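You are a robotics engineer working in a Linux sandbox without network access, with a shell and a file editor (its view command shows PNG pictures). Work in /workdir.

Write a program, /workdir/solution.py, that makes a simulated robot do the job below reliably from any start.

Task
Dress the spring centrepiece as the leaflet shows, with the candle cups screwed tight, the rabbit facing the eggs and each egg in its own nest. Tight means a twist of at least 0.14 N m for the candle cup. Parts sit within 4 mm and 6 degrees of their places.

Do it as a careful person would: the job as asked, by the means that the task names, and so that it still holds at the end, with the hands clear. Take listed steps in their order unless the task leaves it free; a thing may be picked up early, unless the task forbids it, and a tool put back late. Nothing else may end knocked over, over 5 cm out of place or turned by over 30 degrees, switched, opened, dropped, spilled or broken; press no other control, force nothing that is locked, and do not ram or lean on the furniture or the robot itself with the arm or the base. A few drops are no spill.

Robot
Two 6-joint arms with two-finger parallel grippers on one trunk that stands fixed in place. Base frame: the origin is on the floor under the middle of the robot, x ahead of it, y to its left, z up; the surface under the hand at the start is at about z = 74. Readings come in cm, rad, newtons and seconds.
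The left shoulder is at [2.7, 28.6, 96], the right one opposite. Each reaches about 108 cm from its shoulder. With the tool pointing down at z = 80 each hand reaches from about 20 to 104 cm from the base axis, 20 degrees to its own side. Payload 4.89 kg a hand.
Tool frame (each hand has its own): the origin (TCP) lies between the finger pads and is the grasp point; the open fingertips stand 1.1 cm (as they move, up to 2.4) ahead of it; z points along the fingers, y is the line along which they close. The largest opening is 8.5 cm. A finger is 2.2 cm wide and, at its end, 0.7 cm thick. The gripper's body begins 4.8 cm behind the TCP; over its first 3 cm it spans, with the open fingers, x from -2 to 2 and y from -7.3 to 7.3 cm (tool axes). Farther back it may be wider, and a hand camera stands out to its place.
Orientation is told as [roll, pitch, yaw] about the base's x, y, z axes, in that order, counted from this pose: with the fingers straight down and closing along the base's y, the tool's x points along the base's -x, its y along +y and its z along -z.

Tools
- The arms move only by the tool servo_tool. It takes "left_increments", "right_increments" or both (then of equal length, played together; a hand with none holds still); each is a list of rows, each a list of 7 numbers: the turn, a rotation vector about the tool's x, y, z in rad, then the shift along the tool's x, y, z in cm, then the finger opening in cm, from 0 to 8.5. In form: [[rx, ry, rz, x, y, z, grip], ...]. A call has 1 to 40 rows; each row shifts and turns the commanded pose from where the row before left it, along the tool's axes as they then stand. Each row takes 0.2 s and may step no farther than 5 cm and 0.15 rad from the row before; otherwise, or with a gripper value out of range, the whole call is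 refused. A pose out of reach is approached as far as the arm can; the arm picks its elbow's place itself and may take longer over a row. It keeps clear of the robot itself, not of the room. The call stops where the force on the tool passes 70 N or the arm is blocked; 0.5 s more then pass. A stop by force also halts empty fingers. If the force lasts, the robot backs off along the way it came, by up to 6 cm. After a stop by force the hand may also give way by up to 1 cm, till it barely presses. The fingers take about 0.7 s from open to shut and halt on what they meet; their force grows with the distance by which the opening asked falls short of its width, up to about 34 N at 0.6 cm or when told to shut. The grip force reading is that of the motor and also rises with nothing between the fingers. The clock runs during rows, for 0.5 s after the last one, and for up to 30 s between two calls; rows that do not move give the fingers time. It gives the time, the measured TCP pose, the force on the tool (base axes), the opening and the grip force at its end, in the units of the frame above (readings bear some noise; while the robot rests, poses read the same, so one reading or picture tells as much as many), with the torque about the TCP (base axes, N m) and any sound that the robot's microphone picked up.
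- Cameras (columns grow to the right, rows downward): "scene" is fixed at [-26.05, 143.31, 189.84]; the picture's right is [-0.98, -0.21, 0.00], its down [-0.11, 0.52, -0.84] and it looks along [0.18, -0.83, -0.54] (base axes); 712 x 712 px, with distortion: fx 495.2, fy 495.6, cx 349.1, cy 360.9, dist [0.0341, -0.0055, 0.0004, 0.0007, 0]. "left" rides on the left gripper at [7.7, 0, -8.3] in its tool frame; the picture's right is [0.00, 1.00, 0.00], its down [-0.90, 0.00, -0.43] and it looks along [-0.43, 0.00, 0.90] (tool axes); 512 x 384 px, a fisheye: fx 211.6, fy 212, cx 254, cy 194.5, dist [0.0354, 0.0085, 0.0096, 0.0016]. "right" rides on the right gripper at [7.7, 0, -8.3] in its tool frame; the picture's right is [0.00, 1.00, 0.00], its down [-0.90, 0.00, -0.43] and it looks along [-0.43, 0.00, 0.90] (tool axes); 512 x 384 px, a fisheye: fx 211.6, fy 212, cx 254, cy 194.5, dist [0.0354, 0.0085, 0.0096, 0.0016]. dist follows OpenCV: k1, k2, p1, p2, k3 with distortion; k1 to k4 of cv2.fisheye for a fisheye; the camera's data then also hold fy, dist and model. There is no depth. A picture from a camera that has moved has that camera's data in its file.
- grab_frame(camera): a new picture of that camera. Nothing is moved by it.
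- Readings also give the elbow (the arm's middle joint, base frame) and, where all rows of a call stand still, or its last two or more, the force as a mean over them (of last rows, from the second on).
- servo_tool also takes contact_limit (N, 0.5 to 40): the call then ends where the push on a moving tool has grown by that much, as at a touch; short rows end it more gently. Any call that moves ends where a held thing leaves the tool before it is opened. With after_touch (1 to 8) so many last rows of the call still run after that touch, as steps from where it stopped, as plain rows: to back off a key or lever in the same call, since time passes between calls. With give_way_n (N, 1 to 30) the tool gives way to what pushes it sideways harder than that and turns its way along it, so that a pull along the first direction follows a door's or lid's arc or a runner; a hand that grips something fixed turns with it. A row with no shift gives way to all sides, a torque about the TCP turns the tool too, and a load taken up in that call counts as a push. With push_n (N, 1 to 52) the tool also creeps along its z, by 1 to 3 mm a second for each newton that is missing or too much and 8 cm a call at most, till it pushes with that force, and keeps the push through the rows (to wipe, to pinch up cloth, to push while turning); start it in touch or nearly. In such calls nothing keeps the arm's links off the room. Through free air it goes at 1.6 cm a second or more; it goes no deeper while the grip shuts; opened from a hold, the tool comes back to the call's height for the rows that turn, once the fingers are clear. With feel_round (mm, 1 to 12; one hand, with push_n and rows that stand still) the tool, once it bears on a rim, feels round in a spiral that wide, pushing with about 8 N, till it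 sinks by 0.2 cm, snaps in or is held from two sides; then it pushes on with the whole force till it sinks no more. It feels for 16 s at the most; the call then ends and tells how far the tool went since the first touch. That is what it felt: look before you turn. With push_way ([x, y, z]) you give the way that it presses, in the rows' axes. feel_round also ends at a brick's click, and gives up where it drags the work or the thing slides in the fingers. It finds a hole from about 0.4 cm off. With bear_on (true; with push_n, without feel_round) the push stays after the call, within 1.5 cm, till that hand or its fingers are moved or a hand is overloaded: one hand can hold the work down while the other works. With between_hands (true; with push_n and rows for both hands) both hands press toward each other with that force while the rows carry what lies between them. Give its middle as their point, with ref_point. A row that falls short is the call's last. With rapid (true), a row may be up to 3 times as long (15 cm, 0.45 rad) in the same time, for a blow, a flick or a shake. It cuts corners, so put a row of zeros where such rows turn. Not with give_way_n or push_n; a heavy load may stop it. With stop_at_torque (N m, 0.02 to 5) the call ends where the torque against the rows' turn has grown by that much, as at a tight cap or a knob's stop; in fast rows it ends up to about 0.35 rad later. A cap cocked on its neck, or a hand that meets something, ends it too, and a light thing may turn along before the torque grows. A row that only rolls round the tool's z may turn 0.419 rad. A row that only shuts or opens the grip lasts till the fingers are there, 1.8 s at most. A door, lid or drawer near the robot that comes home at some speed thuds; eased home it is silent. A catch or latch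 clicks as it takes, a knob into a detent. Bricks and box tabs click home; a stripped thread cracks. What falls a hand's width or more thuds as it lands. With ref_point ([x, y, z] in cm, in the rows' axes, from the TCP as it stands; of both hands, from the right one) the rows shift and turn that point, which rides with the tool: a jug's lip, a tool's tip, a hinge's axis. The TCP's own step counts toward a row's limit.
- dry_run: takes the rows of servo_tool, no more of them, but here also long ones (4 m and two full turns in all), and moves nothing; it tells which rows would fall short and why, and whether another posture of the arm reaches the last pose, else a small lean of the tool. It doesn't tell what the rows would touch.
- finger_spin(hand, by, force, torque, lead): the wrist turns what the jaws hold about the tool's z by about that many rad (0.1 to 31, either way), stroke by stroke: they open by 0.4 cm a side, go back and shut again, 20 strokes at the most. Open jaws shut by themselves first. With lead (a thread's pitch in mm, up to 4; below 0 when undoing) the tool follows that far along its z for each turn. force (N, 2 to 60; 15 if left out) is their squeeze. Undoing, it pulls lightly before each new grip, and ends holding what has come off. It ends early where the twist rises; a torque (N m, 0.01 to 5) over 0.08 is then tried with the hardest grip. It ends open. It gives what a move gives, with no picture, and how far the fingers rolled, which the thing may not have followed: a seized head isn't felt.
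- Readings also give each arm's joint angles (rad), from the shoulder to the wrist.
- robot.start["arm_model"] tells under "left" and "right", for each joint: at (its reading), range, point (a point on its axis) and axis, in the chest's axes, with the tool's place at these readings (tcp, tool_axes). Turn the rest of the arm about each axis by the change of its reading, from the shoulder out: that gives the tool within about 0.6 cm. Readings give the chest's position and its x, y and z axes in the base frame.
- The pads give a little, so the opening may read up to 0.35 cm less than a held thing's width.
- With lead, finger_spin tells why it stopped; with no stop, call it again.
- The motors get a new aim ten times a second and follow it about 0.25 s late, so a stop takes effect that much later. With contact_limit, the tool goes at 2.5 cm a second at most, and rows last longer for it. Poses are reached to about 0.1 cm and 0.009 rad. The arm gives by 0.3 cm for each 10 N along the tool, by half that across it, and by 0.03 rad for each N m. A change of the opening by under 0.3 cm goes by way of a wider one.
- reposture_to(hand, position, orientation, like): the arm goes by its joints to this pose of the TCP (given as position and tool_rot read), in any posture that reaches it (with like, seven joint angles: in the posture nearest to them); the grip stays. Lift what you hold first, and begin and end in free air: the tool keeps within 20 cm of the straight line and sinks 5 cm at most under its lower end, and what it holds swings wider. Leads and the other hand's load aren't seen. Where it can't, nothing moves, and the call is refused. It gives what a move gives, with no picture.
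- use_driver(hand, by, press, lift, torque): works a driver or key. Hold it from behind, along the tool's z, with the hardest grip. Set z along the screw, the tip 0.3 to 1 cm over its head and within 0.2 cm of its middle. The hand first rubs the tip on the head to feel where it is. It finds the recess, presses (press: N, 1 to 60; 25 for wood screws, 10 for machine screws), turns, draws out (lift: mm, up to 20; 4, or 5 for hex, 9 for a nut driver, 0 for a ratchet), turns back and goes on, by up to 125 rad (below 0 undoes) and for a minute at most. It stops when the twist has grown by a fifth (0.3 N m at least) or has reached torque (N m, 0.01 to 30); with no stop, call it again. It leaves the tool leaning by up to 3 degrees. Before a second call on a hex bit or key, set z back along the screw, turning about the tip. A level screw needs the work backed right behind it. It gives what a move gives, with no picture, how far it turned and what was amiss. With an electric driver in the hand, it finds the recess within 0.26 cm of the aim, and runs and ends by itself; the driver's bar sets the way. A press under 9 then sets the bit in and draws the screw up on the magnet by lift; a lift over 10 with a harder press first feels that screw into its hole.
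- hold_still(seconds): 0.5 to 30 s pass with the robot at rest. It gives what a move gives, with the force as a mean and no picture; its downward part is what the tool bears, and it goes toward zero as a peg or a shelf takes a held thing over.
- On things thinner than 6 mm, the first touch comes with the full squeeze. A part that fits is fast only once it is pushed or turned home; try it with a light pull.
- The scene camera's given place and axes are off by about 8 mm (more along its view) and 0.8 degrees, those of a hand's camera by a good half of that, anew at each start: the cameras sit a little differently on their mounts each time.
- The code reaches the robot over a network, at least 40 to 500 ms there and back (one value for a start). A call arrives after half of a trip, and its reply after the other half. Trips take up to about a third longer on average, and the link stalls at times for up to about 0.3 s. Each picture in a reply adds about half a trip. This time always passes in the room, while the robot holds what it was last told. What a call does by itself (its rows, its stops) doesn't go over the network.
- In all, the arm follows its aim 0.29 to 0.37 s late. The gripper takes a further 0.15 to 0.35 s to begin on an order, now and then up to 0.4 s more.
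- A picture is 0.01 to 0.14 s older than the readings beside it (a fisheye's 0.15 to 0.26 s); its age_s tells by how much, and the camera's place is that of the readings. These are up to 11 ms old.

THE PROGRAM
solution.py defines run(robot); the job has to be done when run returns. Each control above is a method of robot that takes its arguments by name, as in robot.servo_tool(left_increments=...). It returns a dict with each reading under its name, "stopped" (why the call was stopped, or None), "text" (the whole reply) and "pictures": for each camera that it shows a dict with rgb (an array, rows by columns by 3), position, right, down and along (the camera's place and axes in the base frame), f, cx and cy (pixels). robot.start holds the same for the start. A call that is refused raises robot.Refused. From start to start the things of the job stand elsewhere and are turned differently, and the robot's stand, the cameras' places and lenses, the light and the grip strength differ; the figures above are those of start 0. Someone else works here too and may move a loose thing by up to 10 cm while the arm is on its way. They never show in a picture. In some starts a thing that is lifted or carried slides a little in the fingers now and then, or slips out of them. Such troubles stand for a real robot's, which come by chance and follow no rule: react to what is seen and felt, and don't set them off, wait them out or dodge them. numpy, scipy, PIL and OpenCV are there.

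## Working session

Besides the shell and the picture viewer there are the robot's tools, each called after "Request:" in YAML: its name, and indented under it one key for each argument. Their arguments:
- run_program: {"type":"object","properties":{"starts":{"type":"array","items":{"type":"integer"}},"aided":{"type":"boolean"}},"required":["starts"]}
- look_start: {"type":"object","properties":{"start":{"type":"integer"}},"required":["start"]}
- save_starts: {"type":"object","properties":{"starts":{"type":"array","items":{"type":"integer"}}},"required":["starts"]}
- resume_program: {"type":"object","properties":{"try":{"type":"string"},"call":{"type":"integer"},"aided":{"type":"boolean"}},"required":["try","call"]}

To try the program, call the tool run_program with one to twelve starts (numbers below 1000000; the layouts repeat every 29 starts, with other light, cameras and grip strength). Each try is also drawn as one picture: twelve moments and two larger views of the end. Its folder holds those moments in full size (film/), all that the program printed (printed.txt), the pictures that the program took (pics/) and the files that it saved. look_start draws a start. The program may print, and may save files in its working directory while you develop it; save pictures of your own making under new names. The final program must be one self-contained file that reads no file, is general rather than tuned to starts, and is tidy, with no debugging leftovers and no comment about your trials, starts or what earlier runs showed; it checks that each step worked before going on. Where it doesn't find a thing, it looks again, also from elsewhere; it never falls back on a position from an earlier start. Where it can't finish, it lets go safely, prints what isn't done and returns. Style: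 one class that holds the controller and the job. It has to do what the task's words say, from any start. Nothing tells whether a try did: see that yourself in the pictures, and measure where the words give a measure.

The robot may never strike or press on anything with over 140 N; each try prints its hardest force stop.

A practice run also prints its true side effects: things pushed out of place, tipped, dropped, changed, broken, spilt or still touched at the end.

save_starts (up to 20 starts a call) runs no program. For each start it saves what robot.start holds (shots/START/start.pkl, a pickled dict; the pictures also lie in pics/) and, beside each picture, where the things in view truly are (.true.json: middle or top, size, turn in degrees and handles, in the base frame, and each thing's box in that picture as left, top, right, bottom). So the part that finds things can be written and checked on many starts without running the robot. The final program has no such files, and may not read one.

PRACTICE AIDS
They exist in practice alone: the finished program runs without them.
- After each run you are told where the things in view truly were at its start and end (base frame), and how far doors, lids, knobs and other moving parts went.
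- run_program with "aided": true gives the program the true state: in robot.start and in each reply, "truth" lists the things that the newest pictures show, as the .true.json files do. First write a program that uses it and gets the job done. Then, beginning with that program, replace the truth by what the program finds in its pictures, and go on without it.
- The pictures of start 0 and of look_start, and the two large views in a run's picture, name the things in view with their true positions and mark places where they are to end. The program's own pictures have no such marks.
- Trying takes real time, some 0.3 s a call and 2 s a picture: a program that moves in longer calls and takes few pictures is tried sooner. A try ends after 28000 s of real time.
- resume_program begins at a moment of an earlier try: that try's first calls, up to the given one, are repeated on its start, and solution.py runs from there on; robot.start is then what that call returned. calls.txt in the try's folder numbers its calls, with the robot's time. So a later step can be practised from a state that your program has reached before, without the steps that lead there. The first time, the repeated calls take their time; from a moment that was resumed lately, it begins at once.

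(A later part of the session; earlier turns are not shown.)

```bash
cd /workdir; cat src/g_room.py
```

```text
# ---------------------------------------------------------------- room to move

def solid(pose, low, high):
    """A box between two corners, in the axes of a pose."""
    low, high = np.array(low, float), np.array(high, float)
    return Record(inverse=inv(pose @ frame((low + high) / 2)), half=(high - low) / 2)


def furniture(table):
    """The table and what stands round it: the wall, a cabinet with a lamp, a second table and the robot's stand."""
    (front, right, top), (back, left, _) = table
    return [solid(np.eye(4), low, high) for low, high in [
        ([front, -200, 0], [200, left, top]), ([back - 1, -200, 0], [200, 200, 200]),
        ([front + 13, left, 0], [200, 200, top + 13]), ([front + 13, left + 11, 0], [200, 200, 200]),
        ([front, -200, 0], [200, right - 25, top + 25]), ([-50, -60, 0], [17, 60, 83]), ([-50, -6, 0], [4, 6, 200])]]


def racks(things, height):
    """The blocks in which the carrots and the fences wait."""
    boxes = []
    for kind, low, high in ((CARROT, [-10, -8.2, 0], [10, 2.2, 2.5]), (FENCE, [-7.5, -6.2, 0], [7.5, 6.2, 2.6])):
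        row = np.array([thing.pose[:2, 3] for thing in things if thing.kind is kind and lean(thing.pose) < 0.15])
        if len(row) > 1:
            along = row[row[:, 0].argmax()] - row[row[:, 0].argmin()]
            boxes.append(solid(frame([*row.mean(0), height], yawed(np.arctan2(along[1], along[0]))), low, high))
    return boxes


def hand_spheres(width):
    """Spheres (x, y, z, radius) that cover the gripper and its camera, in the tool frame."""
    tip, y = fingertip(width), width / 2
    finger = [(x, y + radius, tip - back, radius) for back, radius, across in (
        (0.33, 0.35, (-0.78, 0, 0.78)), (1.0, 0.55, (-0.6, 0.6)), (1.8, 0.7, (-0.5, 0.5)), (2.7, 0.7, (-0.5, 0.5)),
        (3.6, 0.8, (-0.45, 0.45)), (4.6, 1.15, (-0.5, 0.5))) for x in across]
    finger += [(0, y + 1 + k * (4.5 - y), tip - 4.6 - k * (3.6 + tip), 1.3 + 0.8 * k) for k in (0.35, 0.7, 1)]
    body = [(0, y, -7.1, 2.4) for y in (-2, 0, 2)] + [(0, 0, z, 4.0) for z in (-12, -15.5, -19)]
    camera = [(8.3, 0, -10, 2.8), (5, 0, -11, 2.1), (-4.3, 0, -10, 2.4)]
    return np.vstack([finger, np.multiply(finger, [1, -1, 1, 1]), body, camera])


def posed(poses, spheres):
    """The spheres carried by each of the poses."""
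    centres = spheres[..., :3] @ np.swapaxes(poses[..., :3, :3], -1, -2) + poses[..., None, :3, 3]
    return np.concatenate([centres, np.broadcast_to(spheres[..., 3:], centres.shape[:-1] + (1,))], -1)


def arm_spheres(arm, poses, spheres):
    """The same, together with spheres for the wrist, the forearm and the upper arm."""
    joints = posture(arm, poses).joints
    radii = np.broadcast_to(np.c_[[6, 6.5, 7.8, 6.5, 6, 6, 6, 6, 8, 6.5, 6.5]], joints[..., :1].shape)
    return np.concatenate([posed(poses, spheres), np.concatenate([joints, radii], -1)], -2)


def to_solid(box, points):
    out = np.abs(carried(box.inverse, points)) - box.half
    x, y, z = np.moveaxis(out, -1, 0)
    return np.sqrt(np.square(np.maximum(out, 0)) @ np.ones(3)) + np.minimum(np.maximum(np.maximum(x, y), z), 0)


def room(scene, spheres, favour=1.0, enough=4.0):
    """The least gap between each set of spheres and the scene; gaps to solids count favour times."""
    points, radii = spheres[..., :3].reshape(-1, 3), spheres[..., 3].ravel()
    least = np.full(len(points), enough)
    for group in (radii < 1.5, radii >= 1.5):
        if group.any():
            near, size = points[group], radii[group]
            gaps = scene.tree.query(near, distance_upper_bound=size.max() + enough)[0] - size
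            centre = (near.min(0) + near.max(0)) / 2
            for box in scene.solids:
                if to_solid(box, centre) < np.linalg.norm(near.max(0) - centre) + size.max() + enough:
                    gaps = np.minimum(gaps, favour * (to_solid(box, near) - size))
            least[group] = np.minimum(gaps, enough)
    return least.reshape(spheres.shape[:-1]).min(-1)


def apart(spheres, others):
    """The least gap between each set of spheres and all of the others."""
    others = others.reshape(-1, 4)
    distance = cdist(spheres.reshape(-1, 4)[:, :3], others[:, :3]) - others[:, 3]
    return (distance.min(1).reshape(spheres.shape[:-1]) - spheres[..., 3]).min(-1)


def backed(tool, by):
    return tool @ frame([0, 0, -by])


def within_reach(arm, pose):
    """The pose, drawn toward the arm's root if it lies too far out."""
    while posture(arm, pose).span > arm.upper + arm.fore - 1.5:
        pose = shifted(pose, 0.5 * unit((arm.root - pose[:3, 3]) * [1, 1, 0.2]))
    return pose


def find_route(arm, scene, spheres, start, end, lowest, others):
    """The corners of the lowest way up, across and down that keeps well clear of the scene and of other spheres."""
    best, most = None, 0.3
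    for lift, bow in sorted(itertools.product(np.arange(0, 36, 1.5), (0, 9, 18)), key=lambda way: way[0] + 0.5 * way[1]):
        level = max(min(start[2, 3], end[2, 3]), lowest) + lift
        corners = [within_reach(arm, shifted(pose, UP * (level - pose[2, 3]))) if level > pose[2, 3] else pose
                   for pose in (start, end)]
        if bow:
            line = between(arm, *corners)
            corners.insert(1, shifted(line[len(line) // 2], [-bow, 0, 0]))
        across = np.array(corners[:1] + [pose for a, b in zip(corners, corners[1:]) for pose in between(arm, a, b, 1.8)])
        if posture(arm, across[1:]).fine.all():
            least = room(scene, arm_spheres(arm, across, spheres)).min()
            if len(others):
                whole = np.array([*between(arm, start, corners[0]), *across, *between(arm, corners[-1], end)])
                least = min(least, apart(arm_spheres(arm, whole, spheres), others).min())
            if least > most:
                best, most = corners + [end], least
            if least >= 3.0:
                break
    return best


def aligned(kind, pose, goal):
    """Of the poses that look like the goal, the one nearest to the pose."""
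    if kind.turns == 24:
        return frame(goal[:3, 3], turn(swing(pose[:3, 2], goal[:3, 2])) @ pose[:3, :3])
    alike = [goal @ frame([0, 0, 0], yawed(2 * np.pi * k / kind.turns)) for k in range(kind.turns)]
    return max(alike, key=lambda other: np.trace(other[:3, :3].T @ pose[:3, :3]))


def rate_grasps(arms, scene, kind, pose, holds):
    """For each hand and way to hold a thing at this pose: the best tool pose, its cost and the room round it."""
    alike = np.array([pose @ frame([0, 0, 0], yawed(2 * np.pi * k / kind.turns)) for k in range(kind.turns)])
    numbers = np.repeat(np.arange(len(holds)), len(alike))
    tools = np.concatenate([alike @ hold.tool for hold in holds])
    numbers, tools = numbers[tools[:, 2, 2] < -0.3], tools[tools[:, 2, 2] < -0.3]
    ways = np.stack([tools, backed(tools, 2.5), shifted(tools, 3 * UP), backed(tools, 7), shifted(tools, 6 * UP)], 1)
    costs = {}
    for hand, arm in arms.items():
        stance = posture(arm, ways)
        good, gaps = stance.fine.all(1), np.zeros(len(tools))
        gaps[good] = room(scene, arm_spheres(arm, tools[good], NOTHING))
        strain = 0.008 * stance.span[:, 0] + 0.04 * np.maximum(stance.span.max(1) - 76, 0) ** 2 + 0.08 * stance.roll[:, 0] ** 2
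        tilt = np.arccos(np.minimum(-tools[:, 2, 2], 1))
        costs[hand] = np.where(gaps > 0.8, strain + 2 * tilt ** 2 + 0.4 * (4 - gaps) ** 2, np.inf)
    gaps = np.where(np.min(list(costs.values()), 0) < np.inf, 2.0, -1.0)
    spheres = np.array([hand_spheres(hold.opening) for hold in holds])[numbers]
    for stage in range(4):
        good = gaps > -0.5
        gaps[good] = np.minimum(gaps[good], room(scene, posed(ways[good, stage], spheres[good]), 3.0, 2.0))
    tightness = np.where(gaps > -0.5, 2 * np.maximum(1.4 - gaps, 0) ** 2 + 25 * np.maximum(0.3 - gaps, 0), np.inf)
    rated = {}
    for hand, number in itertools.product(arms, np.unique(numbers)):
        cost = np.where(numbers == number, costs[hand] + tightness + holds[number].cost, np.inf)
        if cost.min() < np.inf:
            rated[hand, number] = Record(tool=tools[cost.argmin()], cost=cost.min(), room=gaps[cost.argmin()])
    return rated


def match_grasps(picks, puts):
    """The cheapest grasp that serves both to pick a thing up and to put it down."""
    plans = [Record(hand=key[0], number=key[1], pick=picks[key], put=puts[key], cost=picks[key].cost + puts[key].cost)
             for key in picks if key in puts]
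    return min(plans, key=lambda plan: plan.cost, default=Record(cost=np.inf))


def find_meeting(arms, scene, held, height):
    """Where a hand best offers the fence that it took up flat, and the other hand's hold on it; None if nowhere."""
    giver, taker, best = held.hand, OTHER[held.hand], None
    for x, yaw, face in itertools.product((50, 58), (0, 0.4, -0.4), (np.pi / 2, -np.pi / 2)):
        pose = frame([x, 0, height + 15], yawed(yaw) @ turn([SIDE[giver] * np.pi / 4, 0, 0]) @ yawed(face))
        offer = pose @ inv(held.pose)
        giving = arm_spheres(arms[giver], offer, hand_spheres(held.width + 2))
        for hold, half in itertools.product(FENCE.holds, (0, np.pi)):
            grasp = frame([0, 0, 0], yawed(half)) @ hold.tool
            ways = np.array([backed(pose @ grasp, by) for by in (0, 2, 4, 7)])
            stances = posture(arms[giver], offer), posture(arms[taker], ways)
            if max(offer[2, 2], ways[0, 2, 2]) < -0.4 and all(stance.fine.all() for stance in stances):
                taking = arm_spheres(arms[taker], ways, hand_spheres(hold.opening))
                spare = min(apart(taking, giving).min(), room(scene, taking).min() - 2, room(scene, giving) - 2)
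                cost = 12 * grasp[2, 2] - 3 * min(spare, 1.5) + 0.05 * sum(np.max(stance.roll ** 2) for stance in stances)
                if spare > 0.3 and (best is None or cost < best.cost):
                    best = Record(offer=offer, hold=hold, grasp=grasp, cost=cost)
    return best


def outlooks(mount, point, rises, distances):
    """Tool poses all round a point with the camera aimed at it."""
    poses = []
    for yaw, rise, distance in itertools.product(np.arange(24) * np.pi / 12, rises, distances):
        tool = pointing([0, 0, 0], yaw, rise - np.arcsin(mount[2, 2]))
        camera = tool @ mount
        poses.append(shifted(tool, point - distance * camera[:3, 2] - camera[:3, 3]))
    return np.array(poses)
```

```bash
cd /workdir; cat src/s_job.py
```

```text
# ---------------------------------------------------------------- the job

# Camera stations of the left hand from the bed's middle (mirrored for the right): ahead, aside, up, yaw and pitch.
WIDE_LOOKS = [(-8, 40, 30, 0, 0), (12, 36, 28, 0, -0.2), (4, 20, 29, -1.57, 0), (-10, 12, 30, 0, 0)]
CLOSE_LOOKS = [(-2, 6, 16, -1.2, 0), (1, 2, 18, 0, 0.2), (-2, -4, 16, 1.2, 0), (-7, 0, 16, 0, -0.4)]
LAST_LOOKS = [(-2, 14, 24, -1.0, 0), (-6, 8, 24, 0, -0.2), (-2, -2, 24, 1.0, 0)]
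OPEN = 8.5
HOVER = 2.6
# A candle's end that is more mottled than this has the wick.
WICK = 0.026
# The cups' thread: its pitch in mm, its length in rad, the height of a cup's foot at its end and the twist in N m.
PITCH, THREAD, SCREWED_DOWN, TIGHT = 1.2, 18.5, 2.95, 0.2


class Centrepiece:
    """Drives both arms and dresses the centrepiece. A step that goes wrong raises RuntimeError and is tried again."""

    def __init__(self, robot):
        self.robot = robot
        self.reading = dict(robot.start)
        self.arms = {hand: arm_geometry(robot.start, hand) for hand in HANDS}
        self.aim = {hand: self.tool(hand) for hand in HANDS}
        self.grip = dict.fromkeys(HANDS, OPEN)
        self.mounts, self.casts = {}, dict.fromkeys(HANDS, np.zeros(3))
        for hand in HANDS:
            picture = robot.start["pictures"][hand]
            camera = frame(picture["position"], np.transpose([picture[axis] for axis in ("right", "down", "along")]))
            self.mounts[hand] = inv(self.tool(hand)) @ camera
        self.height = 74.0
        self.bed = self.table = self.held = self.origin = None
        self.bed_lost = False
        self.solids = [solid(np.eye(4), [20, -200, 0], [200, 200, self.height + 11])]
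        self.leaflet = Record(kind=LEAFLET, pose=None)
        self.things = [Record(kind=kind, pose=None, last=None, views=[], place=None, fresh=False, misses=[])
                       for kind, count in STOCK for _ in range(count)]
        self.places = [Record(kind=kind, pose=frame([a, b, kind.seat], yawed(yaw)), mouth=kind.mouth, done=False)
                       for kind, a, b, yaw in STEPS]

    # ------------------------------------------------------------ moving

    def tool(self, hand):
        axes = Rotation.from_euler("xyz", self.reading[hand + "_tool_rot"]).as_matrix()
        return frame(self.reading[hand + "_position"], axes @ DOWN)

    def call(self, name, **arguments):
        """Use one of the robot's controls, and draw the remembered aims toward where the hands really are."""
        self.reading.update(getattr(self.robot, name)(**arguments))
        for hand in HANDS:
            aim, tool = self.aim[hand], self.tool(hand)
            trust = 1.0 if gap(aim, tool) > 0.2 or twist(aim, tool) > 0.03 else 0.3
            error = inv(aim) @ tool
            self.aim[hand] = nudged(aim, trust * np.r_[error[:3, 3], turn_vector(error[:3, :3])])
        if self.held:
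            self.held.thing.pose = self.tool(self.held.hand) @ self.held.pose
            if self.reading[self.held.hand + "_width"] < self.held.width - min(1.0, 0.5 * self.held.width):
                thing, self.held = self.held.thing, None
                self.lose(thing)
                raise RuntimeError(f"the {thing.kind.name} slipped out of the fingers")
        return self.reading["stopped"]

    def play(self, hand, poses, **options):
        """Send a hand through these poses; tells why it was stopped, if it was."""
        for first in range(0, len(poses), 40):
            part = poses[first:first + 40]
            steps = [inv(a) @ b for a, b in zip([self.aim[hand]] + part, part)]
            rows = [np.r_[turn_vector(step[:3, :3]), step[:3, 3], self.grip[hand]].tolist() for step in steps]
            self.aim[hand] = part[-1]
            if self.call("servo_tool", **{hand + "_increments": rows}, **options):
                break
        return self.reading["stopped"]

    def line(self, hand, corners, step):
        """Poses from the hand's aim through these corners, with a pause at each so that it isn't cut."""
        poses = []
        for a, b in zip([self.aim[hand]] + corners, corners):
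            if gap(a, b) > 0.01 or twist(a, b) > 0.001:
                poses += poses[-1:] + between(self.arms[hand], a, b, step)
        return poses or corners[-1:]

    def go(self, hand, corners, step=3.0):
        """Move through free air, and make sure of having arrived."""
        stopped = self.play(hand, self.line(hand, corners, step))
        if stopped or gap(self.tool(hand), corners[-1]) > 1.0:
            self.call("hold_still", seconds=1.0)
            raise RuntimeError(f"the {hand} hand didn't get where it was sent ({stopped or 'it fell short'})")

    def set_grip(self, hand, opening):
        self.grip[hand] = float(opening)
        self.play(hand, [self.aim[hand]])

    def known(self, without=None):
        return [thing for thing in [self.leaflet] + self.things if thing.pose is not None and thing is not without]

    def scene(self, without=None):
        bed = [] if self.bed is None else [solid(self.bed, [-10.3, -18.3, 0], [10.3, 18.3, BED_TOP])]
        return Record(tree=cKDTree(np.vstack([as_blockers(self.known(without))[:, :3], -UP])), solids=self.solids + bed)

    def bulk(self, hand):
        """Spheres for a hand and for what it holds, in its tool frame."""
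        if self.held and self.held.hand == hand:
            cloud = carried(self.held.pose, self.held.thing.kind.cloud[::2])
            return np.vstack([hand_spheres(self.held.width), np.c_[cloud, np.zeros(len(cloud))]])
        return hand_spheres(max(self.grip[hand], self.reading[hand + "_width"]))

    def body(self, hand, poses=None):
        """Spheres for a whole arm at these tool poses, or as it stands."""
        return arm_spheres(self.arms[hand], np.array([self.aim[hand]] if poses is None else poses), self.bulk(hand))

    def arm_is_clear(self, hand, tool, thing):
        return room(self.scene(thing), arm_spheres(self.arms[hand], tool[None], NOTHING))[0] > 0.5

    def route(self, hand, target, others=NOTHING):
        """A load is carried low; an empty hand stays above anything that may have been put in its way."""
        load = self.held.thing if self.held and self.held.hand == hand else None
        return find_route(self.arms[hand], self.scene(load), self.bulk(hand), self.aim[hand], target,
                          self.height + (0 if load else 14.5), others)

    def travel(self, hand, target, then=()):
        """Go to a pose clear of everything; the other hand makes way, also for the poses that are to follow."""
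        other = OTHER[hand]
        busy = self.held and self.held.hand == other
        corners = self.route(hand, target, self.body(other) if busy else NOTHING)
        if corners is None:
            raise RuntimeError(f"no free way for the {hand} hand")
        if not busy:
            self.make_way(other, self.body(hand, self.line(hand, corners, 4.0) + list(then)))
        self.go(hand, corners, 2.2 if self.held and not busy else 3.5)

    def make_way(self, hand, spheres):
        """Take a hand out of the way of these spheres, no farther than needed."""
        if apart(self.body(hand), spheres)[0] > 4:
            return
        side, scene = SIDE[hand], self.scene()
        spots = [shifted(self.aim[hand], [-back, side * out, up]) for back, out, up in block([0, 10], [12, 24], [4, 12])]
        spots += [pointing([x, side * y, 108]) for x, y in ((40, 45), (40, 60), (26, 68))]
        for spot in sorted(spots, key=lambda spot: gap(spot, self.aim[hand])):
            body = self.body(hand, [spot])
            if posture(self.arms[hand], spot).fine and room(scene, body)[0] > 3 and apart(body, spheres)[0] > 5:
                corners = self.route(hand, spot, self.body(OTHER[hand]))
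                if corners:
                    return self.go(hand, corners, 3.5)
        raise RuntimeError(f"the {hand} hand can't make way")

    # ------------------------------------------------------------ looking

    def view(self, picture, hand, grippers):
        return make_view(picture, hand, self.mounts[hand], self.casts[hand], grippers)

    def look(self, *hands):
        self.call("hold_still", seconds=0.5)
        grippers = {hand: (self.tool(hand), self.reading[hand + "_width"]) for hand in HANDS}
        return [self.view(self.robot.grab_frame(camera=hand)["pictures"][hand], hand, grippers) for hand in hands]

    def tour(self, stations, offset=0.0):
        """Pictures by each hand from these stations round the bed."""
        views = []
        for hand in HANDS:
            self.grip[hand], side = OPEN, SIDE[hand]
            for ahead, aside, up, yaw, pitch in stations:
                place = self.bed[:3, 3] + [ahead - abs(offset), side * (aside + offset), up]
                self.travel(hand, within_reach(self.arms[hand], pointing(place, side * yaw, pitch)))
                views += self.look(hand)
        return views

    def spot_bed(self, views):
        """The bed's pose from these pictures, or else from other places."""
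        for x, y, hand in itertools.product((55, 68), (12, -5), HANDS):
            sightings = [rings for rings in (find_bed(view, self.height) for view in views) if rings]
            if sightings:
                return max(sightings, key=lambda rings: len(rings.numbers)).bed
            self.travel(hand, pointing([x, SIDE[hand] * y, self.height + 31]))
            views = self.look(hand)
        raise RuntimeError("the bed wasn't found")

    def calibrate_cameras(self):
        """Calibrate both cameras on the bed's rings; gives the pictures that were taken for it."""
        grippers = {hand: (self.tool(hand), OPEN) for hand in HANDS}
        views = [self.view(self.robot.start["pictures"][hand], hand, grippers) for hand in HANDS]
        for offset in (0.0, 2.0, -2.0):
            self.bed = self.spot_bed(views)
            self.leaflet.pose = frame(self.bed[:3, 3] + [12, 0, 0])
            views, mounts, bed = self.tour(WIDE_LOOKS + CLOSE_LOOKS, offset), self.mounts, self.bed
            for reach, turning in ((2.1, 0.036), (0.45, 0.0)):
                mounts, bed, counts = calibrate(views, mounts, bed, reach, turning)
                self.casts = {hand: np.median([view.cast for view in views if view.hand == hand], 0) for hand in HANDS}
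                views = [make_view(view.picture, view.hand, mounts[view.hand], self.casts[view.hand], view.grippers)
                         for view in views]
            if min(counts) >= 30:
                self.mounts, self.bed = mounts, bed
                return views
            views = self.look_round(self.bed[:3, 3])
        raise RuntimeError("the cameras don't show the bed's rings well enough")

    def get_bearings(self):
        """Find the bed, the table, the leaflet and all that lies about."""
        views = self.calibrate_cameras()
        self.height = self.bed[2, 3]
        views = [view for view in views if view.tool[2, 3] > self.height + 22]
        self.table = find_table(views, self.height)
        if self.table is None:
            raise RuntimeError("the table wasn't found")
        self.leaflet.pose = find_leaflet(views, self.bed).pose
        self.find_missing(views, fallen=False)
        self.solids = furniture(self.table) + racks(self.known(), self.height)
        if any(thing.pose is None for thing in self.things if thing.kind.holds):
            self.find_missing(self.tour(WIDE_LOOKS, 5.0), fallen=True)
            self.solids = furniture(self.table) + racks(self.known(), self.height)

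    def find_missing(self, views, fallen, near=None):
        """Search these pictures for the things whose whereabouts aren't known, over the table or near a point."""
        (front, right, _), (back, left, _) = self.table
        spots = block(np.arange(front, back, 0.7), np.arange(right, left, 0.7), self.height + np.arange(1, 7.5))
        behind = carried(inv(self.leaflet.pose), spots)
        spots = spots[(behind[:, 0] < -1) | (np.abs(behind[:, 1]) > 22)]
        if near is not None:
            spots = spots[np.linalg.norm((spots - near)[:, :2], axis=1) < 20]
        on_bed = (np.abs(carried(inv(self.bed), spots)[:, :2]) < [11, 19]).all(1)
        for region in (spots[~on_bed], spots[on_bed & fallen & (spots[:, 2] > self.height + BED_TOP)]):
            proof = evidence(views, region) if len(region) else None
            for kind, _ in STOCK:
                missing = [thing for thing in self.things if thing.kind is kind and thing.pose is None]
                if missing and proof:
                    colour = proof(lambda view: likeness(view, kind.tints[:1]) * over_table(view, self.table, self.leaflet.pose))
                    fits = search(kind, len(missing), fallen or kind is BALL, views, region, colour / 255, self.height,
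                                  self.known())
                    for thing, found in zip(missing, fits):
                        thing.pose, thing.views = found.pose, found.views[:2]

    def lose(self, thing):
        """Note that a thing isn't where it was thought to be."""
        if thing.place:
            thing.place.done = False
        thing.last, thing.pose, thing.place = carried(thing.pose, thing.kind.core), None, None

    def stations(self, point, rises, distances):
        """The hands and their poses in free air from which a camera is aimed at a point."""
        scene, options = self.scene(), []
        for hand in HANDS:
            self.grip[hand] = OPEN
            poses = outlooks(self.mounts[hand], point, rises, distances)
            poses = poses[posture(self.arms[hand], poses).fine]
            options += [(hand, pose) for pose in poses[room(scene, self.body(hand, poses)) > 3]] if len(poses) else []
        return options

    def look_round(self, point):
        """Three pictures of a point from above, each from as far from the others as the hands can get."""
        options, views = self.stations(point, (0.95, 1.2), (28,)), []
        for _ in options[:3]:
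            hand, pose = max(options, key=lambda option: min(
                [25] + [gap(option[1] @ self.mounts[option[0]], view.pose) for view in views])
                - 0.15 * gap(option[1], self.aim[option[0]]) - 2 * twist(option[1], self.aim[option[0]]))
            self.travel(hand, pose)
            views += self.look(hand)
        return views

    def look_for(self, thing):
        """Search for a thing round the spot where it was last, and then all over the table."""
        thing.fresh = True
        if thing.pose is None and thing.last is not None:
            point, thing.last = np.r_[thing.last[:2], self.height + 3], None
            self.find_missing(self.look_round(point), True, point)
        for offset in (0.0, 7.0):
            if thing.pose is None:
                self.find_missing(self.tour(WIDE_LOOKS, offset), True)
        if thing.pose is None:
            raise LookupError(f"the {thing.kind.name} wasn't found")

    def wick_mark(self, thing, pose):
< truncated lines 269-431 >
...y = np.linalg.norm(spots - thing.pose[:3, 3], axis=1) + 0.7 * np.linalg.norm(spots - self.bed[:3, 3], axis=1)
        cost = np.where(free > kind.radius + 1, way + 1.5 * (10 - free) ** 2, np.inf)
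        ways = [axes for axes in postures(kind, True)[::3] if abs(axes[2, 2]) < 0.2 or axes[2, 2] > 0.99 and not kind.racked]
        for _ in range(8):
            if cost.min() == np.inf:
                return
            spot, places = spots[cost.argmin()], []
            cost[np.linalg.norm(spots - spot, axis=1) < 9] = np.inf
            for axes in ways:
                pose = frame([*(spot - axes @ kind.middle)[:2], self.height - (kind.corners @ axes[2]).min()], axes)
                places.append(Record(kind=kind, pose=inv(self.bed) @ pose, mouth=pose[2, 3] - self.height))
            yield places

    def plan(self, thing, place):
        """How to take a thing to its place: in one go, by way of a spot that suits better, or from hand to hand."""
        picks, puts = self.rate(thing, thing.pose), self.rate(thing, self.bed @ place.pose)
        best = match_grasps(picks, puts)
        best.place = place
        if best.cost > 7.5 and picks and puts:
            for number, rests in enumerate(self.resting_places(thing)):
                for rest in rests:
                    rated = self.rate(thing, self.bed @ rest.pose)
                    first = match_grasps(picks, rated)
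                    first.place, first.cost = rest, first.cost + min(match_grasps(rated, puts).cost, 14) + 1.5
                    best = first if first.cost < best.cost else best
                if number >= 1 and best.cost < 14:
                    break
        if best.cost == np.inf and picks and thing.kind is FENCE:
            takers = {hand for hand, _ in puts}
            hand, number = min(picks, key=lambda key: picks[key].cost + 5 * (OTHER[key[0]] not in takers))
            best = Record(hand=hand, number=number, pick=picks[hand, number], put=None, place=place, cost=0.0)
        if best.cost == np.inf:
            self.lose(thing)
            raise LookupError(f"no grasp takes the {thing.kind.name} to its place")
        best.hold = thing.kind.holds[best.number]
        return best

    # ------------------------------------------------------------ handling

    def approach(self, thing, plan):
        """Bring the hand before a thing and look: the tool pose for the grasp, or None if it needs a new plan."""
        hand, kind, before = plan.hand, thing.kind, thing.pose
        self.grip[hand] = min(OPEN, plan.hold.opening + np.clip(plan.pick.room - 0.6, 0, 1.0))
        self.travel(hand, backed(plan.pick.tool, 7), [plan.pick.tool])
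        views, blockers = self.look(hand), as_blockers(self.known(thing))
        found = refit(kind, before, views, self.height, blockers)
        if not self.check_neighbours(thing, views):
            return None
        if found.score < 0.45 or np.linalg.norm(carried(found.pose, kind.core) - carried(before, kind.core)) > 1.0:
            self.lose(thing)
            self.look_for(thing)
            return None
        both = refit(kind, found.pose, views + thing.views, self.height, blockers, 0.3)
        thing.pose = both.pose if both.score > found.score - 0.15 else found.pose
        tool = aligned(kind, before, thing.pose) @ inv(before) @ plan.pick.tool
        close = gap(tool, plan.pick.tool) < 0.3 + 0.5 * max(plan.pick.room, 0)
        return tool if close and self.arm_is_clear(hand, tool, thing) else None

    def seize(self, thing, hand, hold, tool):
        """Go down over a thing, shut the fingers and make sure by their opening that they hold it."""
        opening = self.grip[hand]
        self.play(hand, self.line(hand, [backed(tool, 6), tool], 0.5), contact_limit=6)
        if gap(self.tool(hand), tool) < 0.45:
            self.set_grip(hand, 0)
            width = self.reading[hand + "_width"]
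            if abs(width - hold.width) < 0.35 + 0.15 * hold.width:
                pose = inv(self.tool(hand)) @ thing.pose
                pose[1, 3] -= carried(pose, hold.point)[1]
                return Record(hand=hand, thing=thing, pose=pose, width=width, opening=hold.opening)
            self.set_grip(hand, opening)
        self.go(hand, [backed(self.aim[hand], 7)], 1.5)
        raise RuntimeError(f"the fingers missed the {thing.kind.name}")

    def pick(self, thing, plan, tool):
        """Take a thing up, noting the place that it leaves."""
        in_hole = thing.kind.racked and lean(thing.pose) < 0.15
        self.origin = Record(kind=thing.kind, pose=inv(self.bed) @ thing.pose,
                             mouth=thing.pose[2, 3] - self.height + (2 if in_hole else 0))
        self.held = self.seize(thing, plan.hand, plan.hold, tool)
        for other in self.things:
            other.fresh = False
        self.go(plan.hand, [shifted(self.aim[plan.hand], 2.2 * UP)], 0.6)

    def hand_over(self, place):
        """Pass a fence that lay flat to the other hand, which takes it by its top; gives its grasp for the place."""
        thing, giver, taker = self.held.thing, self.held.hand, OTHER[self.held.hand]
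        meeting = find_meeting(self.arms, self.scene(thing), self.held, self.height)
        if meeting is None:
            raise RuntimeError("the hands have no room to pass the fence")
        self.travel(giver, meeting.offer)
        self.watch(taker, [])
        self.fit_held(self.look(*HANDS))
        self.grip[taker] = meeting.hold.opening + 0.6
        self.travel(taker, backed(thing.pose @ meeting.grasp, 7))
        self.fit_held(self.look(*HANDS))
        self.release(1.0, self.seize(thing, taker, meeting.hold, thing.pose @ meeting.grasp))
        grasp = self.rate_held(place)
        if grasp is None:
            raise RuntimeError(f"the {taker} hand doesn't reach the fence's place")
        return grasp

    def rate_held(self, place):
        """The best tool pose that puts the held thing in this place, as it now sits in the fingers."""
        held = self.held
        hold = Record(tool=inv(held.pose), opening=held.opening, cost=0.0)
        rated = rate_grasps({held.hand: self.arms[held.hand]}, self.scene(held.thing), place.kind, self.bed @ place.pose, [hold])
        return rated.get((held.hand, 0))

    def lower(self, place, tool, touches):
        """Let the held thing down into its place, feeling round wider after each earlier touch; tells if it went in."""
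        hand, thing = self.held.hand, self.held.thing
        depth = place.mouth - place.pose[2, 3]
        high = lambda: thing.pose[2, 3] - self.height - place.pose[2, 3]
        press = lambda **options: self.play(hand, [self.aim[hand]] * 4, push_n=8, push_way=(-self.aim[hand][2, :3]).tolist(),
                                            **options)
        way = self.line(hand, [shifted(tool, UP * (depth + 0.8)), shifted(tool, -0.7 * UP)], 0.3)
        if "blocked" in (self.play(hand, way, contact_limit=4) or ""):
            raise RuntimeError(f"the {hand} arm was blocked")
        if touches and max(0.3, depth - 0.45) < high() < depth + 0.9:
            press(feel_round=2.5 + 0.5 * touches)
        if 0.3 < high() < depth - 0.45:
            press(give_way_n=2)
        return high() < max(0.35, depth - 0.6) if depth else high() < 0.8

    def put(self, place, grasp):
        """Carry the held thing over a place, look at it there with both cameras, set it in and let go."""
        hand, thing = self.held.hand, self.held.thing
        rise = UP * (place.mouth - place.pose[2, 3] + HOVER)
        tool, touches = grasp.tool, 0
        self.travel(hand, shifted(tool, rise), [tool, backed(tool, 7)])
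        self.watch(OTHER[hand], [tool, backed(tool, 7)])
        for _ in range(6):
            views = self.look(*HANDS)
            self.follow_bed(views)
            if self.bed_lost and place is not self.origin:
                raise RuntimeError("the bed isn't where it was")
            self.fit_held(views)
            before, tool = tool, aligned(thing.kind, thing.pose, self.bed @ place.pose) @ inv(self.held.pose)
            if gap(tool, before) > 0.8 or twist(tool, before) > 0.12 or not self.arm_is_clear(hand, tool, thing):
                grasp = self.rate_held(place)
                if grasp is None:
                    raise RuntimeError(f"the {thing.kind.name} has slid too far in the fingers")
                tool = grasp.tool
                self.travel(hand, shifted(tool, rise), [tool, backed(tool, 7)])
                self.watch(OTHER[hand], [tool, backed(tool, 7)])
            elif self.lower(place, tool, touches):
                return self.release(grasp.room)
            else:
                touches += 1
                self.go(hand, [shifted(tool, rise)], 0.6)
        raise RuntimeError(f"the {thing.kind.name} didn't go into its place")

    def release(self, spare, taken_over=None):
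        """Open the holding fingers, wider if there is room to spare, and draw them back."""
        held, self.held = self.held, taken_over
        self.set_grip(held.hand, min(OPEN, held.opening + np.clip(spare - 0.6, 0, 1.0)))
        self.go(held.hand, [backed(self.aim[held.hand], 7)], 1.2)

    def put_back(self):
        """Put the held thing back where it was, or else on a free spot."""
        for place in itertools.chain([self.origin], *self.resting_places(self.held.thing)):
            grasp = self.rate_held(place)
            if grasp:
                return self.put(place, grasp)

    def let_go(self):
        """Lower the held thing onto whatever is beneath it, and open the fingers."""
        thing, hand = self.held.thing, self.held.hand
        foot = carried(thing.pose, thing.kind.corners)[:, 2].min()
        self.play(hand, self.line(hand, [shifted(self.aim[hand], UP * (self.height - foot))], 0.4), contact_limit=4)
        self.lose(thing)
        self.release(0.0)

    def spin(self, hand, by):
        """Turn what is between the fingers; tells how far they rolled and whether the twist reached TIGHT."""
        stopped = self.call("finger_spin", hand=hand, by=by, force=15, torque=TIGHT, lead=np.copysign(PITCH, by))
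        return abs(self.reading["fingers rolled"]), "torque" in (stopped or "")

    def tighten(self, thing, place):
        """Screw a cup down on its stud; if it binds before the end of the thread, undo it and begin again."""
        upright = [hold for hold in CUP.holds if hold.tool[2, 2] < -0.999][:1]
        rated = rate_grasps(self.arms, self.scene(thing), CUP, self.bed @ place.pose, upright)
        if not rated:
            raise RuntimeError("no hand reaches the candle cup from straight above")
        (hand, _), grasp = min(rated.items(), key=lambda item: item[1].cost + 0.02 * gap(item[1].tool, self.aim[item[0][0]]))
        self.grip[hand] = 6.5
        self.travel(hand, backed(grasp.tool, 5), [nudged(grasp.tool, [0, 0, 0, 0, 0, k * np.pi / 4]) for k in range(8)])
        self.play(hand, self.line(hand, [grasp.tool], 0.5), contact_limit=6)
        turned = 0.0
        for _ in range(4):
            rolled, tight = self.spin(hand, 24)
            turned += rolled
            if tight and turned > 0.6 * THREAD:
                place.pose = shifted(place.pose, UP * (SCREWED_DOWN - place.pose[2, 3]))
                thing.pose, thing.place, place.done = self.bed @ place.pose, place, True
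            elif tight:
                self.spin(hand, -THREAD)
                turned = 0.0
            if place.done or turned > 2.5 * THREAD:
                break
        self.set_grip(hand, 6.5)
        self.go(hand, [shifted(self.aim[hand], 7 * UP)], 1.2)
        if not place.done:
            raise RuntimeError("the candle cup didn't screw down tight")

    # ------------------------------------------------------------ the work

    def attempt(self, step, *arguments):
        """Do a step; if it goes wrong, say why and give the trouble."""
        try:
            step(*arguments)
        except (RuntimeError, LookupError, self.robot.Refused) as trouble:
            print(f"Trouble: {trouble}.")
            return trouble
        return None

    def fill(self, place):
        """One attempt to bring the right thing a step nearer to its place."""
        if self.bed_lost:
            self.move_bed(self.spot_bed(self.look_round(self.bed[:3, 3])))
            self.bed_lost = False
        thing = self.choose(place)
        if thing.kind.tints == ["wax"] and lean(thing.pose) > 0.6:
            thing.pose = max(thing.pose, end_for_end(thing.kind, thing.pose), key=lambda pose: self.wick_mark(thing, pose))
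        plan = self.plan(thing, place)
        try:
            tool = self.approach(thing, plan)
            if tool is None:
                return
            self.pick(thing, plan, tool)
            self.put(plan.place, plan.put or self.hand_over(place))
        except (RuntimeError, self.robot.Refused):
            thing.misses.append((plan.hand, plan.number))
            raise
        views = self.look(*HANDS)
        self.follow_bed(views)
        if plan.place is not place:
            found = refit(thing.kind, thing.pose, views, self.height, as_blockers(self.known(thing)), 1.6)
            thing.pose, thing.views = found.pose, views
        elif not self.inspect(thing, place, views):
            raise RuntimeError(f"the {thing.kind.name} doesn't sit right")
        elif thing.kind is CUP:
            self.tighten(thing, place)
        else:
            thing.place, place.done = place, True

    def dress(self):
        """Fill the open places in the leaflet's order; a candle waits for its cup."""
        for number, place in enumerate(self.places):
            patience = 10 * all(other.done for other in self.places[:number] if gap(other.pose, place.pose) < 2.5)
            while patience > 0 and not place.done:
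                patience -= 5 if isinstance(self.attempt(self.fill, place), LookupError) else 1
                for step in (self.put_back, self.let_go):
                    if self.held:
                        self.attempt(step)

    def review(self):
        """Look the work over, and open any place again whose thing no longer sits in it."""
        views = self.tour(LAST_LOOKS)
        for thing in self.things:
            if thing.place and thing.kind is not CUP:
                self.inspect(thing, thing.place, best_views(views, carried(thing.pose, thing.kind.core), 4))

    def run(self):
        if self.attempt(self.get_bearings) is None:
            for _ in range(3):
                self.dress()
                self.attempt(self.review)
                if all(place.done for place in self.places):
                    break
        for hand in HANDS:
            self.attempt(self.travel, hand, pointing([42, SIDE[hand] * 42, 108]))
        left = [place.kind.name for place in self.places if not place.done]
        print("Not done: " + ", ".join(left) + "." if left else "The centrepiece is dressed.")


def run(robot):
    Centrepiece(robot).run()
```

```bash
cd /workdir; sed -n 265,435p src/s_job.py
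```

```text
        if thing.pose is None:
            raise LookupError(f"the {thing.kind.name} wasn't found")

    def wick_mark(self, thing, pose):
        """How mottled the top of a fallen candle looks if this is its pose; undecided if no camera can see it."""
        top, blockers, axis = candle_top(thing.kind, pose), as_blockers(self.known(thing)), pose[:3, 2]

        def sight(station):
            eye = (station[1] @ self.mounts[station[0]])[:3, 3]
            return facing(eye, top, axis) * (not hidden(eye, top, blockers).any())

        best = max(self.stations(top.mean(0), (0.55, 0.75, 0.95), (20, 26)), key=sight, default=None)
        if best is None or sight(best) < 0.018:
            return WICK
        self.travel(*best)
        view, = self.look(best[0])
        return min(mottle(view, top + by * axis) for by in np.arange(-1.5, 1.6, 0.25))

    def watch(self, hand, then):
        """Bring a hand's camera to where it best shows how the other one holds its thing."""
        thing, holder = self.held.thing, OTHER[hand]
        self.grip[hand] = OPEN
        point = carried(thing.pose, thing.kind.middle * 0.7)
        poses = np.concatenate([[self.aim[hand]], outlooks(self.mounts[hand], point, (0.55, 0.75, 0.95), (25, 31, 40))])
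        poses = poses[posture(self.arms[hand], poses).fine]
        body, holding = self.body(hand, poses), self.body(holder, [self.aim[holder], *then])
        poses = poses[(room(self.scene(thing), body) > 3) & (apart(body, holding) > 4)]
        blockers = np.vstack([as_blockers(self.known(thing)),
                              arm_spheres(self.arms[holder], self.aim[holder], hand_spheres(self.held.width))])
        own = np.diag([2.0] * 3 + [40.0] * 3) + insight(
            thing.kind, thing.pose, (self.aim[holder] @ self.mounts[holder])[:3, 3], blockers)

        def drawback(pose):
            camera, fingers = pose @ self.mounts[hand], posed(pose, hand_spheres(OPEN))
            doubt = np.diag(inv(own + insight(thing.kind, thing.pose, camera[:3, 3], np.vstack([blockers, fingers]))))
            return (12 * np.sqrt(doubt @ [1, 1, 1, 4, 4, 0]) + 8 * (1 - unit(point - camera[:3, 3]) @ camera[:3, 2])
                    + 0.004 * gap(pose, self.aim[hand]) + 0.1 * twist(pose, self.aim[hand]))

        for pose in sorted(poses, key=drawback)[:12]:
            corners = self.route(hand, pose, self.body(holder))
            if corners:
                return self.go(hand, corners, 3.5)

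    def follow_bed(self, views):
        """Keep track of small shifts of the bed by the rings that are still in sight, and notice if it has gone."""
        blockers, sightings, expected = as_blockers(self.known()), [], 0
        rims = [carried(self.bed, lathe([(radius + 0.4, BED_TOP)], 6) + [a, b, 0]) for a, b, radius in RINGS]
        for view in views:
            eye = view.pose[:3, 3]
            clear = np.array([facing(eye, rim, UP) > 0.012 and sees(view, rim).all() and not hidden(eye, rim, blockers).any()
                              for rim in rims])
            rings = find_rings(view, self.bed, 0.45, 0.0)
            keep = clear[rings.numbers]
            sightings.append((view, Record(numbers=np.array(rings.numbers, int)[keep], pixels=rings.pixels[keep])))
            expected += clear.sum()
        count = sum(len(rings.numbers) for _, rings in sightings)
        self.bed_lost = expected >= 10 and count < 0.25 * expected
        if count >= 4 and not self.bed_lost:
            moved = lambda p: nudged(self.bed, [p[0], p[1], 0, 0, 0, p[2] / 12])
            errors = lambda p: np.concatenate([10 * p] + [ring_errors(view, rings, moved(p)) for view, rings in sightings])
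            self.move_bed(moved(least_squares(errors, np.zeros(3), loss="soft_l1", f_scale=0.5).x))

    def move_bed(self, pose):
        for thing in self.things:
            if thing.place:
                thing.pose = pose @ inv(self.bed) @ thing.pose
        self.bed = pose

    def fit_held(self, views):
        """See how the held thing really sits in the fingers."""
        thing, tool = self.held.thing, self.tool(self.held.hand)
        kind, blockers = thing.kind, as_blockers(self.known(thing))
        fitted = lambda pose, tilting: fit(kind, pose, views, [0.6, 0.3, 0.6] + [tilting] * 3, blockers, axes=tool[:3, :3])
        found = fitted(thing.pose, 0.15)
        angles = (0,) if found.score > 0.6 else (0, -0.25, 0.25, -0.55, 0.55)
        slid = max((fitted(shifted(nudged(tool, [0, 0, 0, 0, angle, 0]) @ self.held.pose, -down * UP), 0.15)
                    for angle in angles for down in (0.3, 1.0, 1.8, 2.7)), key=lambda found: found.merit)
        if slid.merit > 1.25 * max(found.merit, 0) + 2:
            found = fitted(slid.pose, 0.15)
        upright = frame(found.pose[:3, 3], thing.pose[:3, :3])
        if twist(aligned(kind, found.pose, upright), found.pose) < kind.wobble:
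            found = fitted(upright, 0.002)
        if found.score > 0.4:
            thing.pose, self.held.pose = found.pose, inv(tool) @ found.pose
        return found

    def measure(self, thing, place, views):
        """Fit a thing in its place, and judge whether it sits there as it should."""
        kind, goal, blockers = thing.kind, self.bed @ place.pose, as_blockers(self.known(thing))
        fitted = lambda pose: fit(kind, pose, views, [1, 1, 0.5, 0.1, 0.1, 0.2], blockers, self.height + place.mouth)
        found = fitted(goal)
        if found.score < 0.75 and not kind.racked:
            tipped = fitted(recognise(kind, carried(goal, kind.core), True, views, self.height, blockers).pose)
            found = tipped if tipped.merit > 1.25 * max(found.merit, 0) + 2 else found
        ideal = aligned(kind, found.pose, goal)
        off = np.linalg.norm(carried(found.pose, kind.core) - carried(ideal, kind.core))
        limits = kind.play * (1.3 if thing.place else 1.0)
        found.good = found.score > 0.45 and (limits > [off, twist(found.pose, ideal)]).all()
        return found

    def inspect(self, thing, place, views):
        """Whether a thing sits in its place, with a second look in doubt; if it doesn't, note where it is."""
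        found = self.measure(thing, place, views)
        if not found.good:
            found = self.measure(thing, place, self.look_round(carried(self.bed @ place.pose, thing.kind.core)))
        if found.good:
            thing.pose, thing.views = self.bed @ place.pose, []
        elif found.score > 0.45:
            thing.pose, thing.views, thing.place, place.done = found.pose, found.views[:2], None, False
        else:
            self.lose(thing)
        return found.good

    def check_neighbours(self, thing, views):
        """Whether the loose things round a thing are still where they were; any that has been moved is looked for."""
        near = [other for other in self.things if other is not thing and other.pose is not None
                and not other.place and not other.fresh and gap(other.pose, thing.pose) < 30]
        moved = [other for other in near if is_absent(other.kind, other.pose, views, as_blockers(self.known(other)),
                                                      floor_for(other.kind, other.pose, self.height))]
        for other in moved:
            self.lose(other)
        for other in moved:
            self.attempt(self.look_for, other)
        return not moved

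    # ------------------------------------------------------------ planning

    def rate(self, thing, pose):
        """The grasps for a thing at this pose; a hand and a hold that have gone wrong with it cost more."""
        rated = rate_grasps(self.arms, self.scene(thing), thing.kind, pose, thing.kind.holds)
        for key, grasp in rated.items():
            grasp.cost += 0.8 * thing.misses.count(key) ** 2 + 0.3 * sum(hand == key[0] for hand, _ in thing.misses)
        return rated

    def choose(self, place):
        """The thing for this place that leaves the easiest work for the other places of its kind."""
        loose = [thing for thing in self.things if thing.kind is place.kind and not thing.place]
        for thing in loose:
            if thing.pose is None and thing.last is not None:
                self.attempt(self.look_for, thing)
        if all(thing.pose is None for thing in loose):
            self.look_for(loose[0])
        loose = [thing for thing in loose if thing.pose is not None]
        nearest = min(loose, key=lambda thing: gap(thing.pose, self.bed @ place.pose))
        if len(loose) == 1 or gap(nearest.pose, self.bed @ place.pose) < 3:
            return nearest
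        places = [place] + [other for other in self.places if other.kind is place.kind and not other.done and other is not place]
        picks = [self.rate(thing, thing.pose) for thing in loose]
        puts = [self.rate(nearest, self.bed @ other.pose) for other in places[:len(loose)]]
        least = lambda rated: min([grasp.cost for grasp in rated.values()], default=100)
        costs = np.array([[min(match_grasps(pick, put).cost, least(pick) + least(put) + 7) for pick in picks]
                          for put in puts])
        costs[0] *= 1.2
        return loose[linear_sum_assignment(costs)[1][0]]

    def resting_places(self, thing):
        """For each of some free spots, nearest first: the ways to put a thing down there for a while."""
        kind = thing.kind
        if kind is FENCE:
            yield [place for place in self.places if place.kind is kind and not place.done]
            return
        (front, right, _), (back, left, _) = self.table
        spots = block(np.arange(front + 8, back - 8, 2), np.arange(right + 8, left - 8, 2), [self.height + 2])
        scene = self.scene(thing)
        scene.solids = scene.solids[1:]
        free = room(scene, np.c_[spots, np.zeros(len(spots))][:, None], enough=10.0)
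        way = np.linalg.norm(spots - thing.pose[:3, 3], axis=1) + 0.7 * np.linalg.norm(spots - self.bed[:3, 3], axis=1)
        cost = np.where(free > kind.radius + 1, way + 1.5 * (10 - free) ** 2, np.inf)
        ways = [axes for axes in postures(kind, True)[::3] if abs(axes[2, 2]) < 0.2 or axes[2, 2] > 0.99 and not kind.racked]
        for _ in range(8):
            if cost.min() == np.inf:
```

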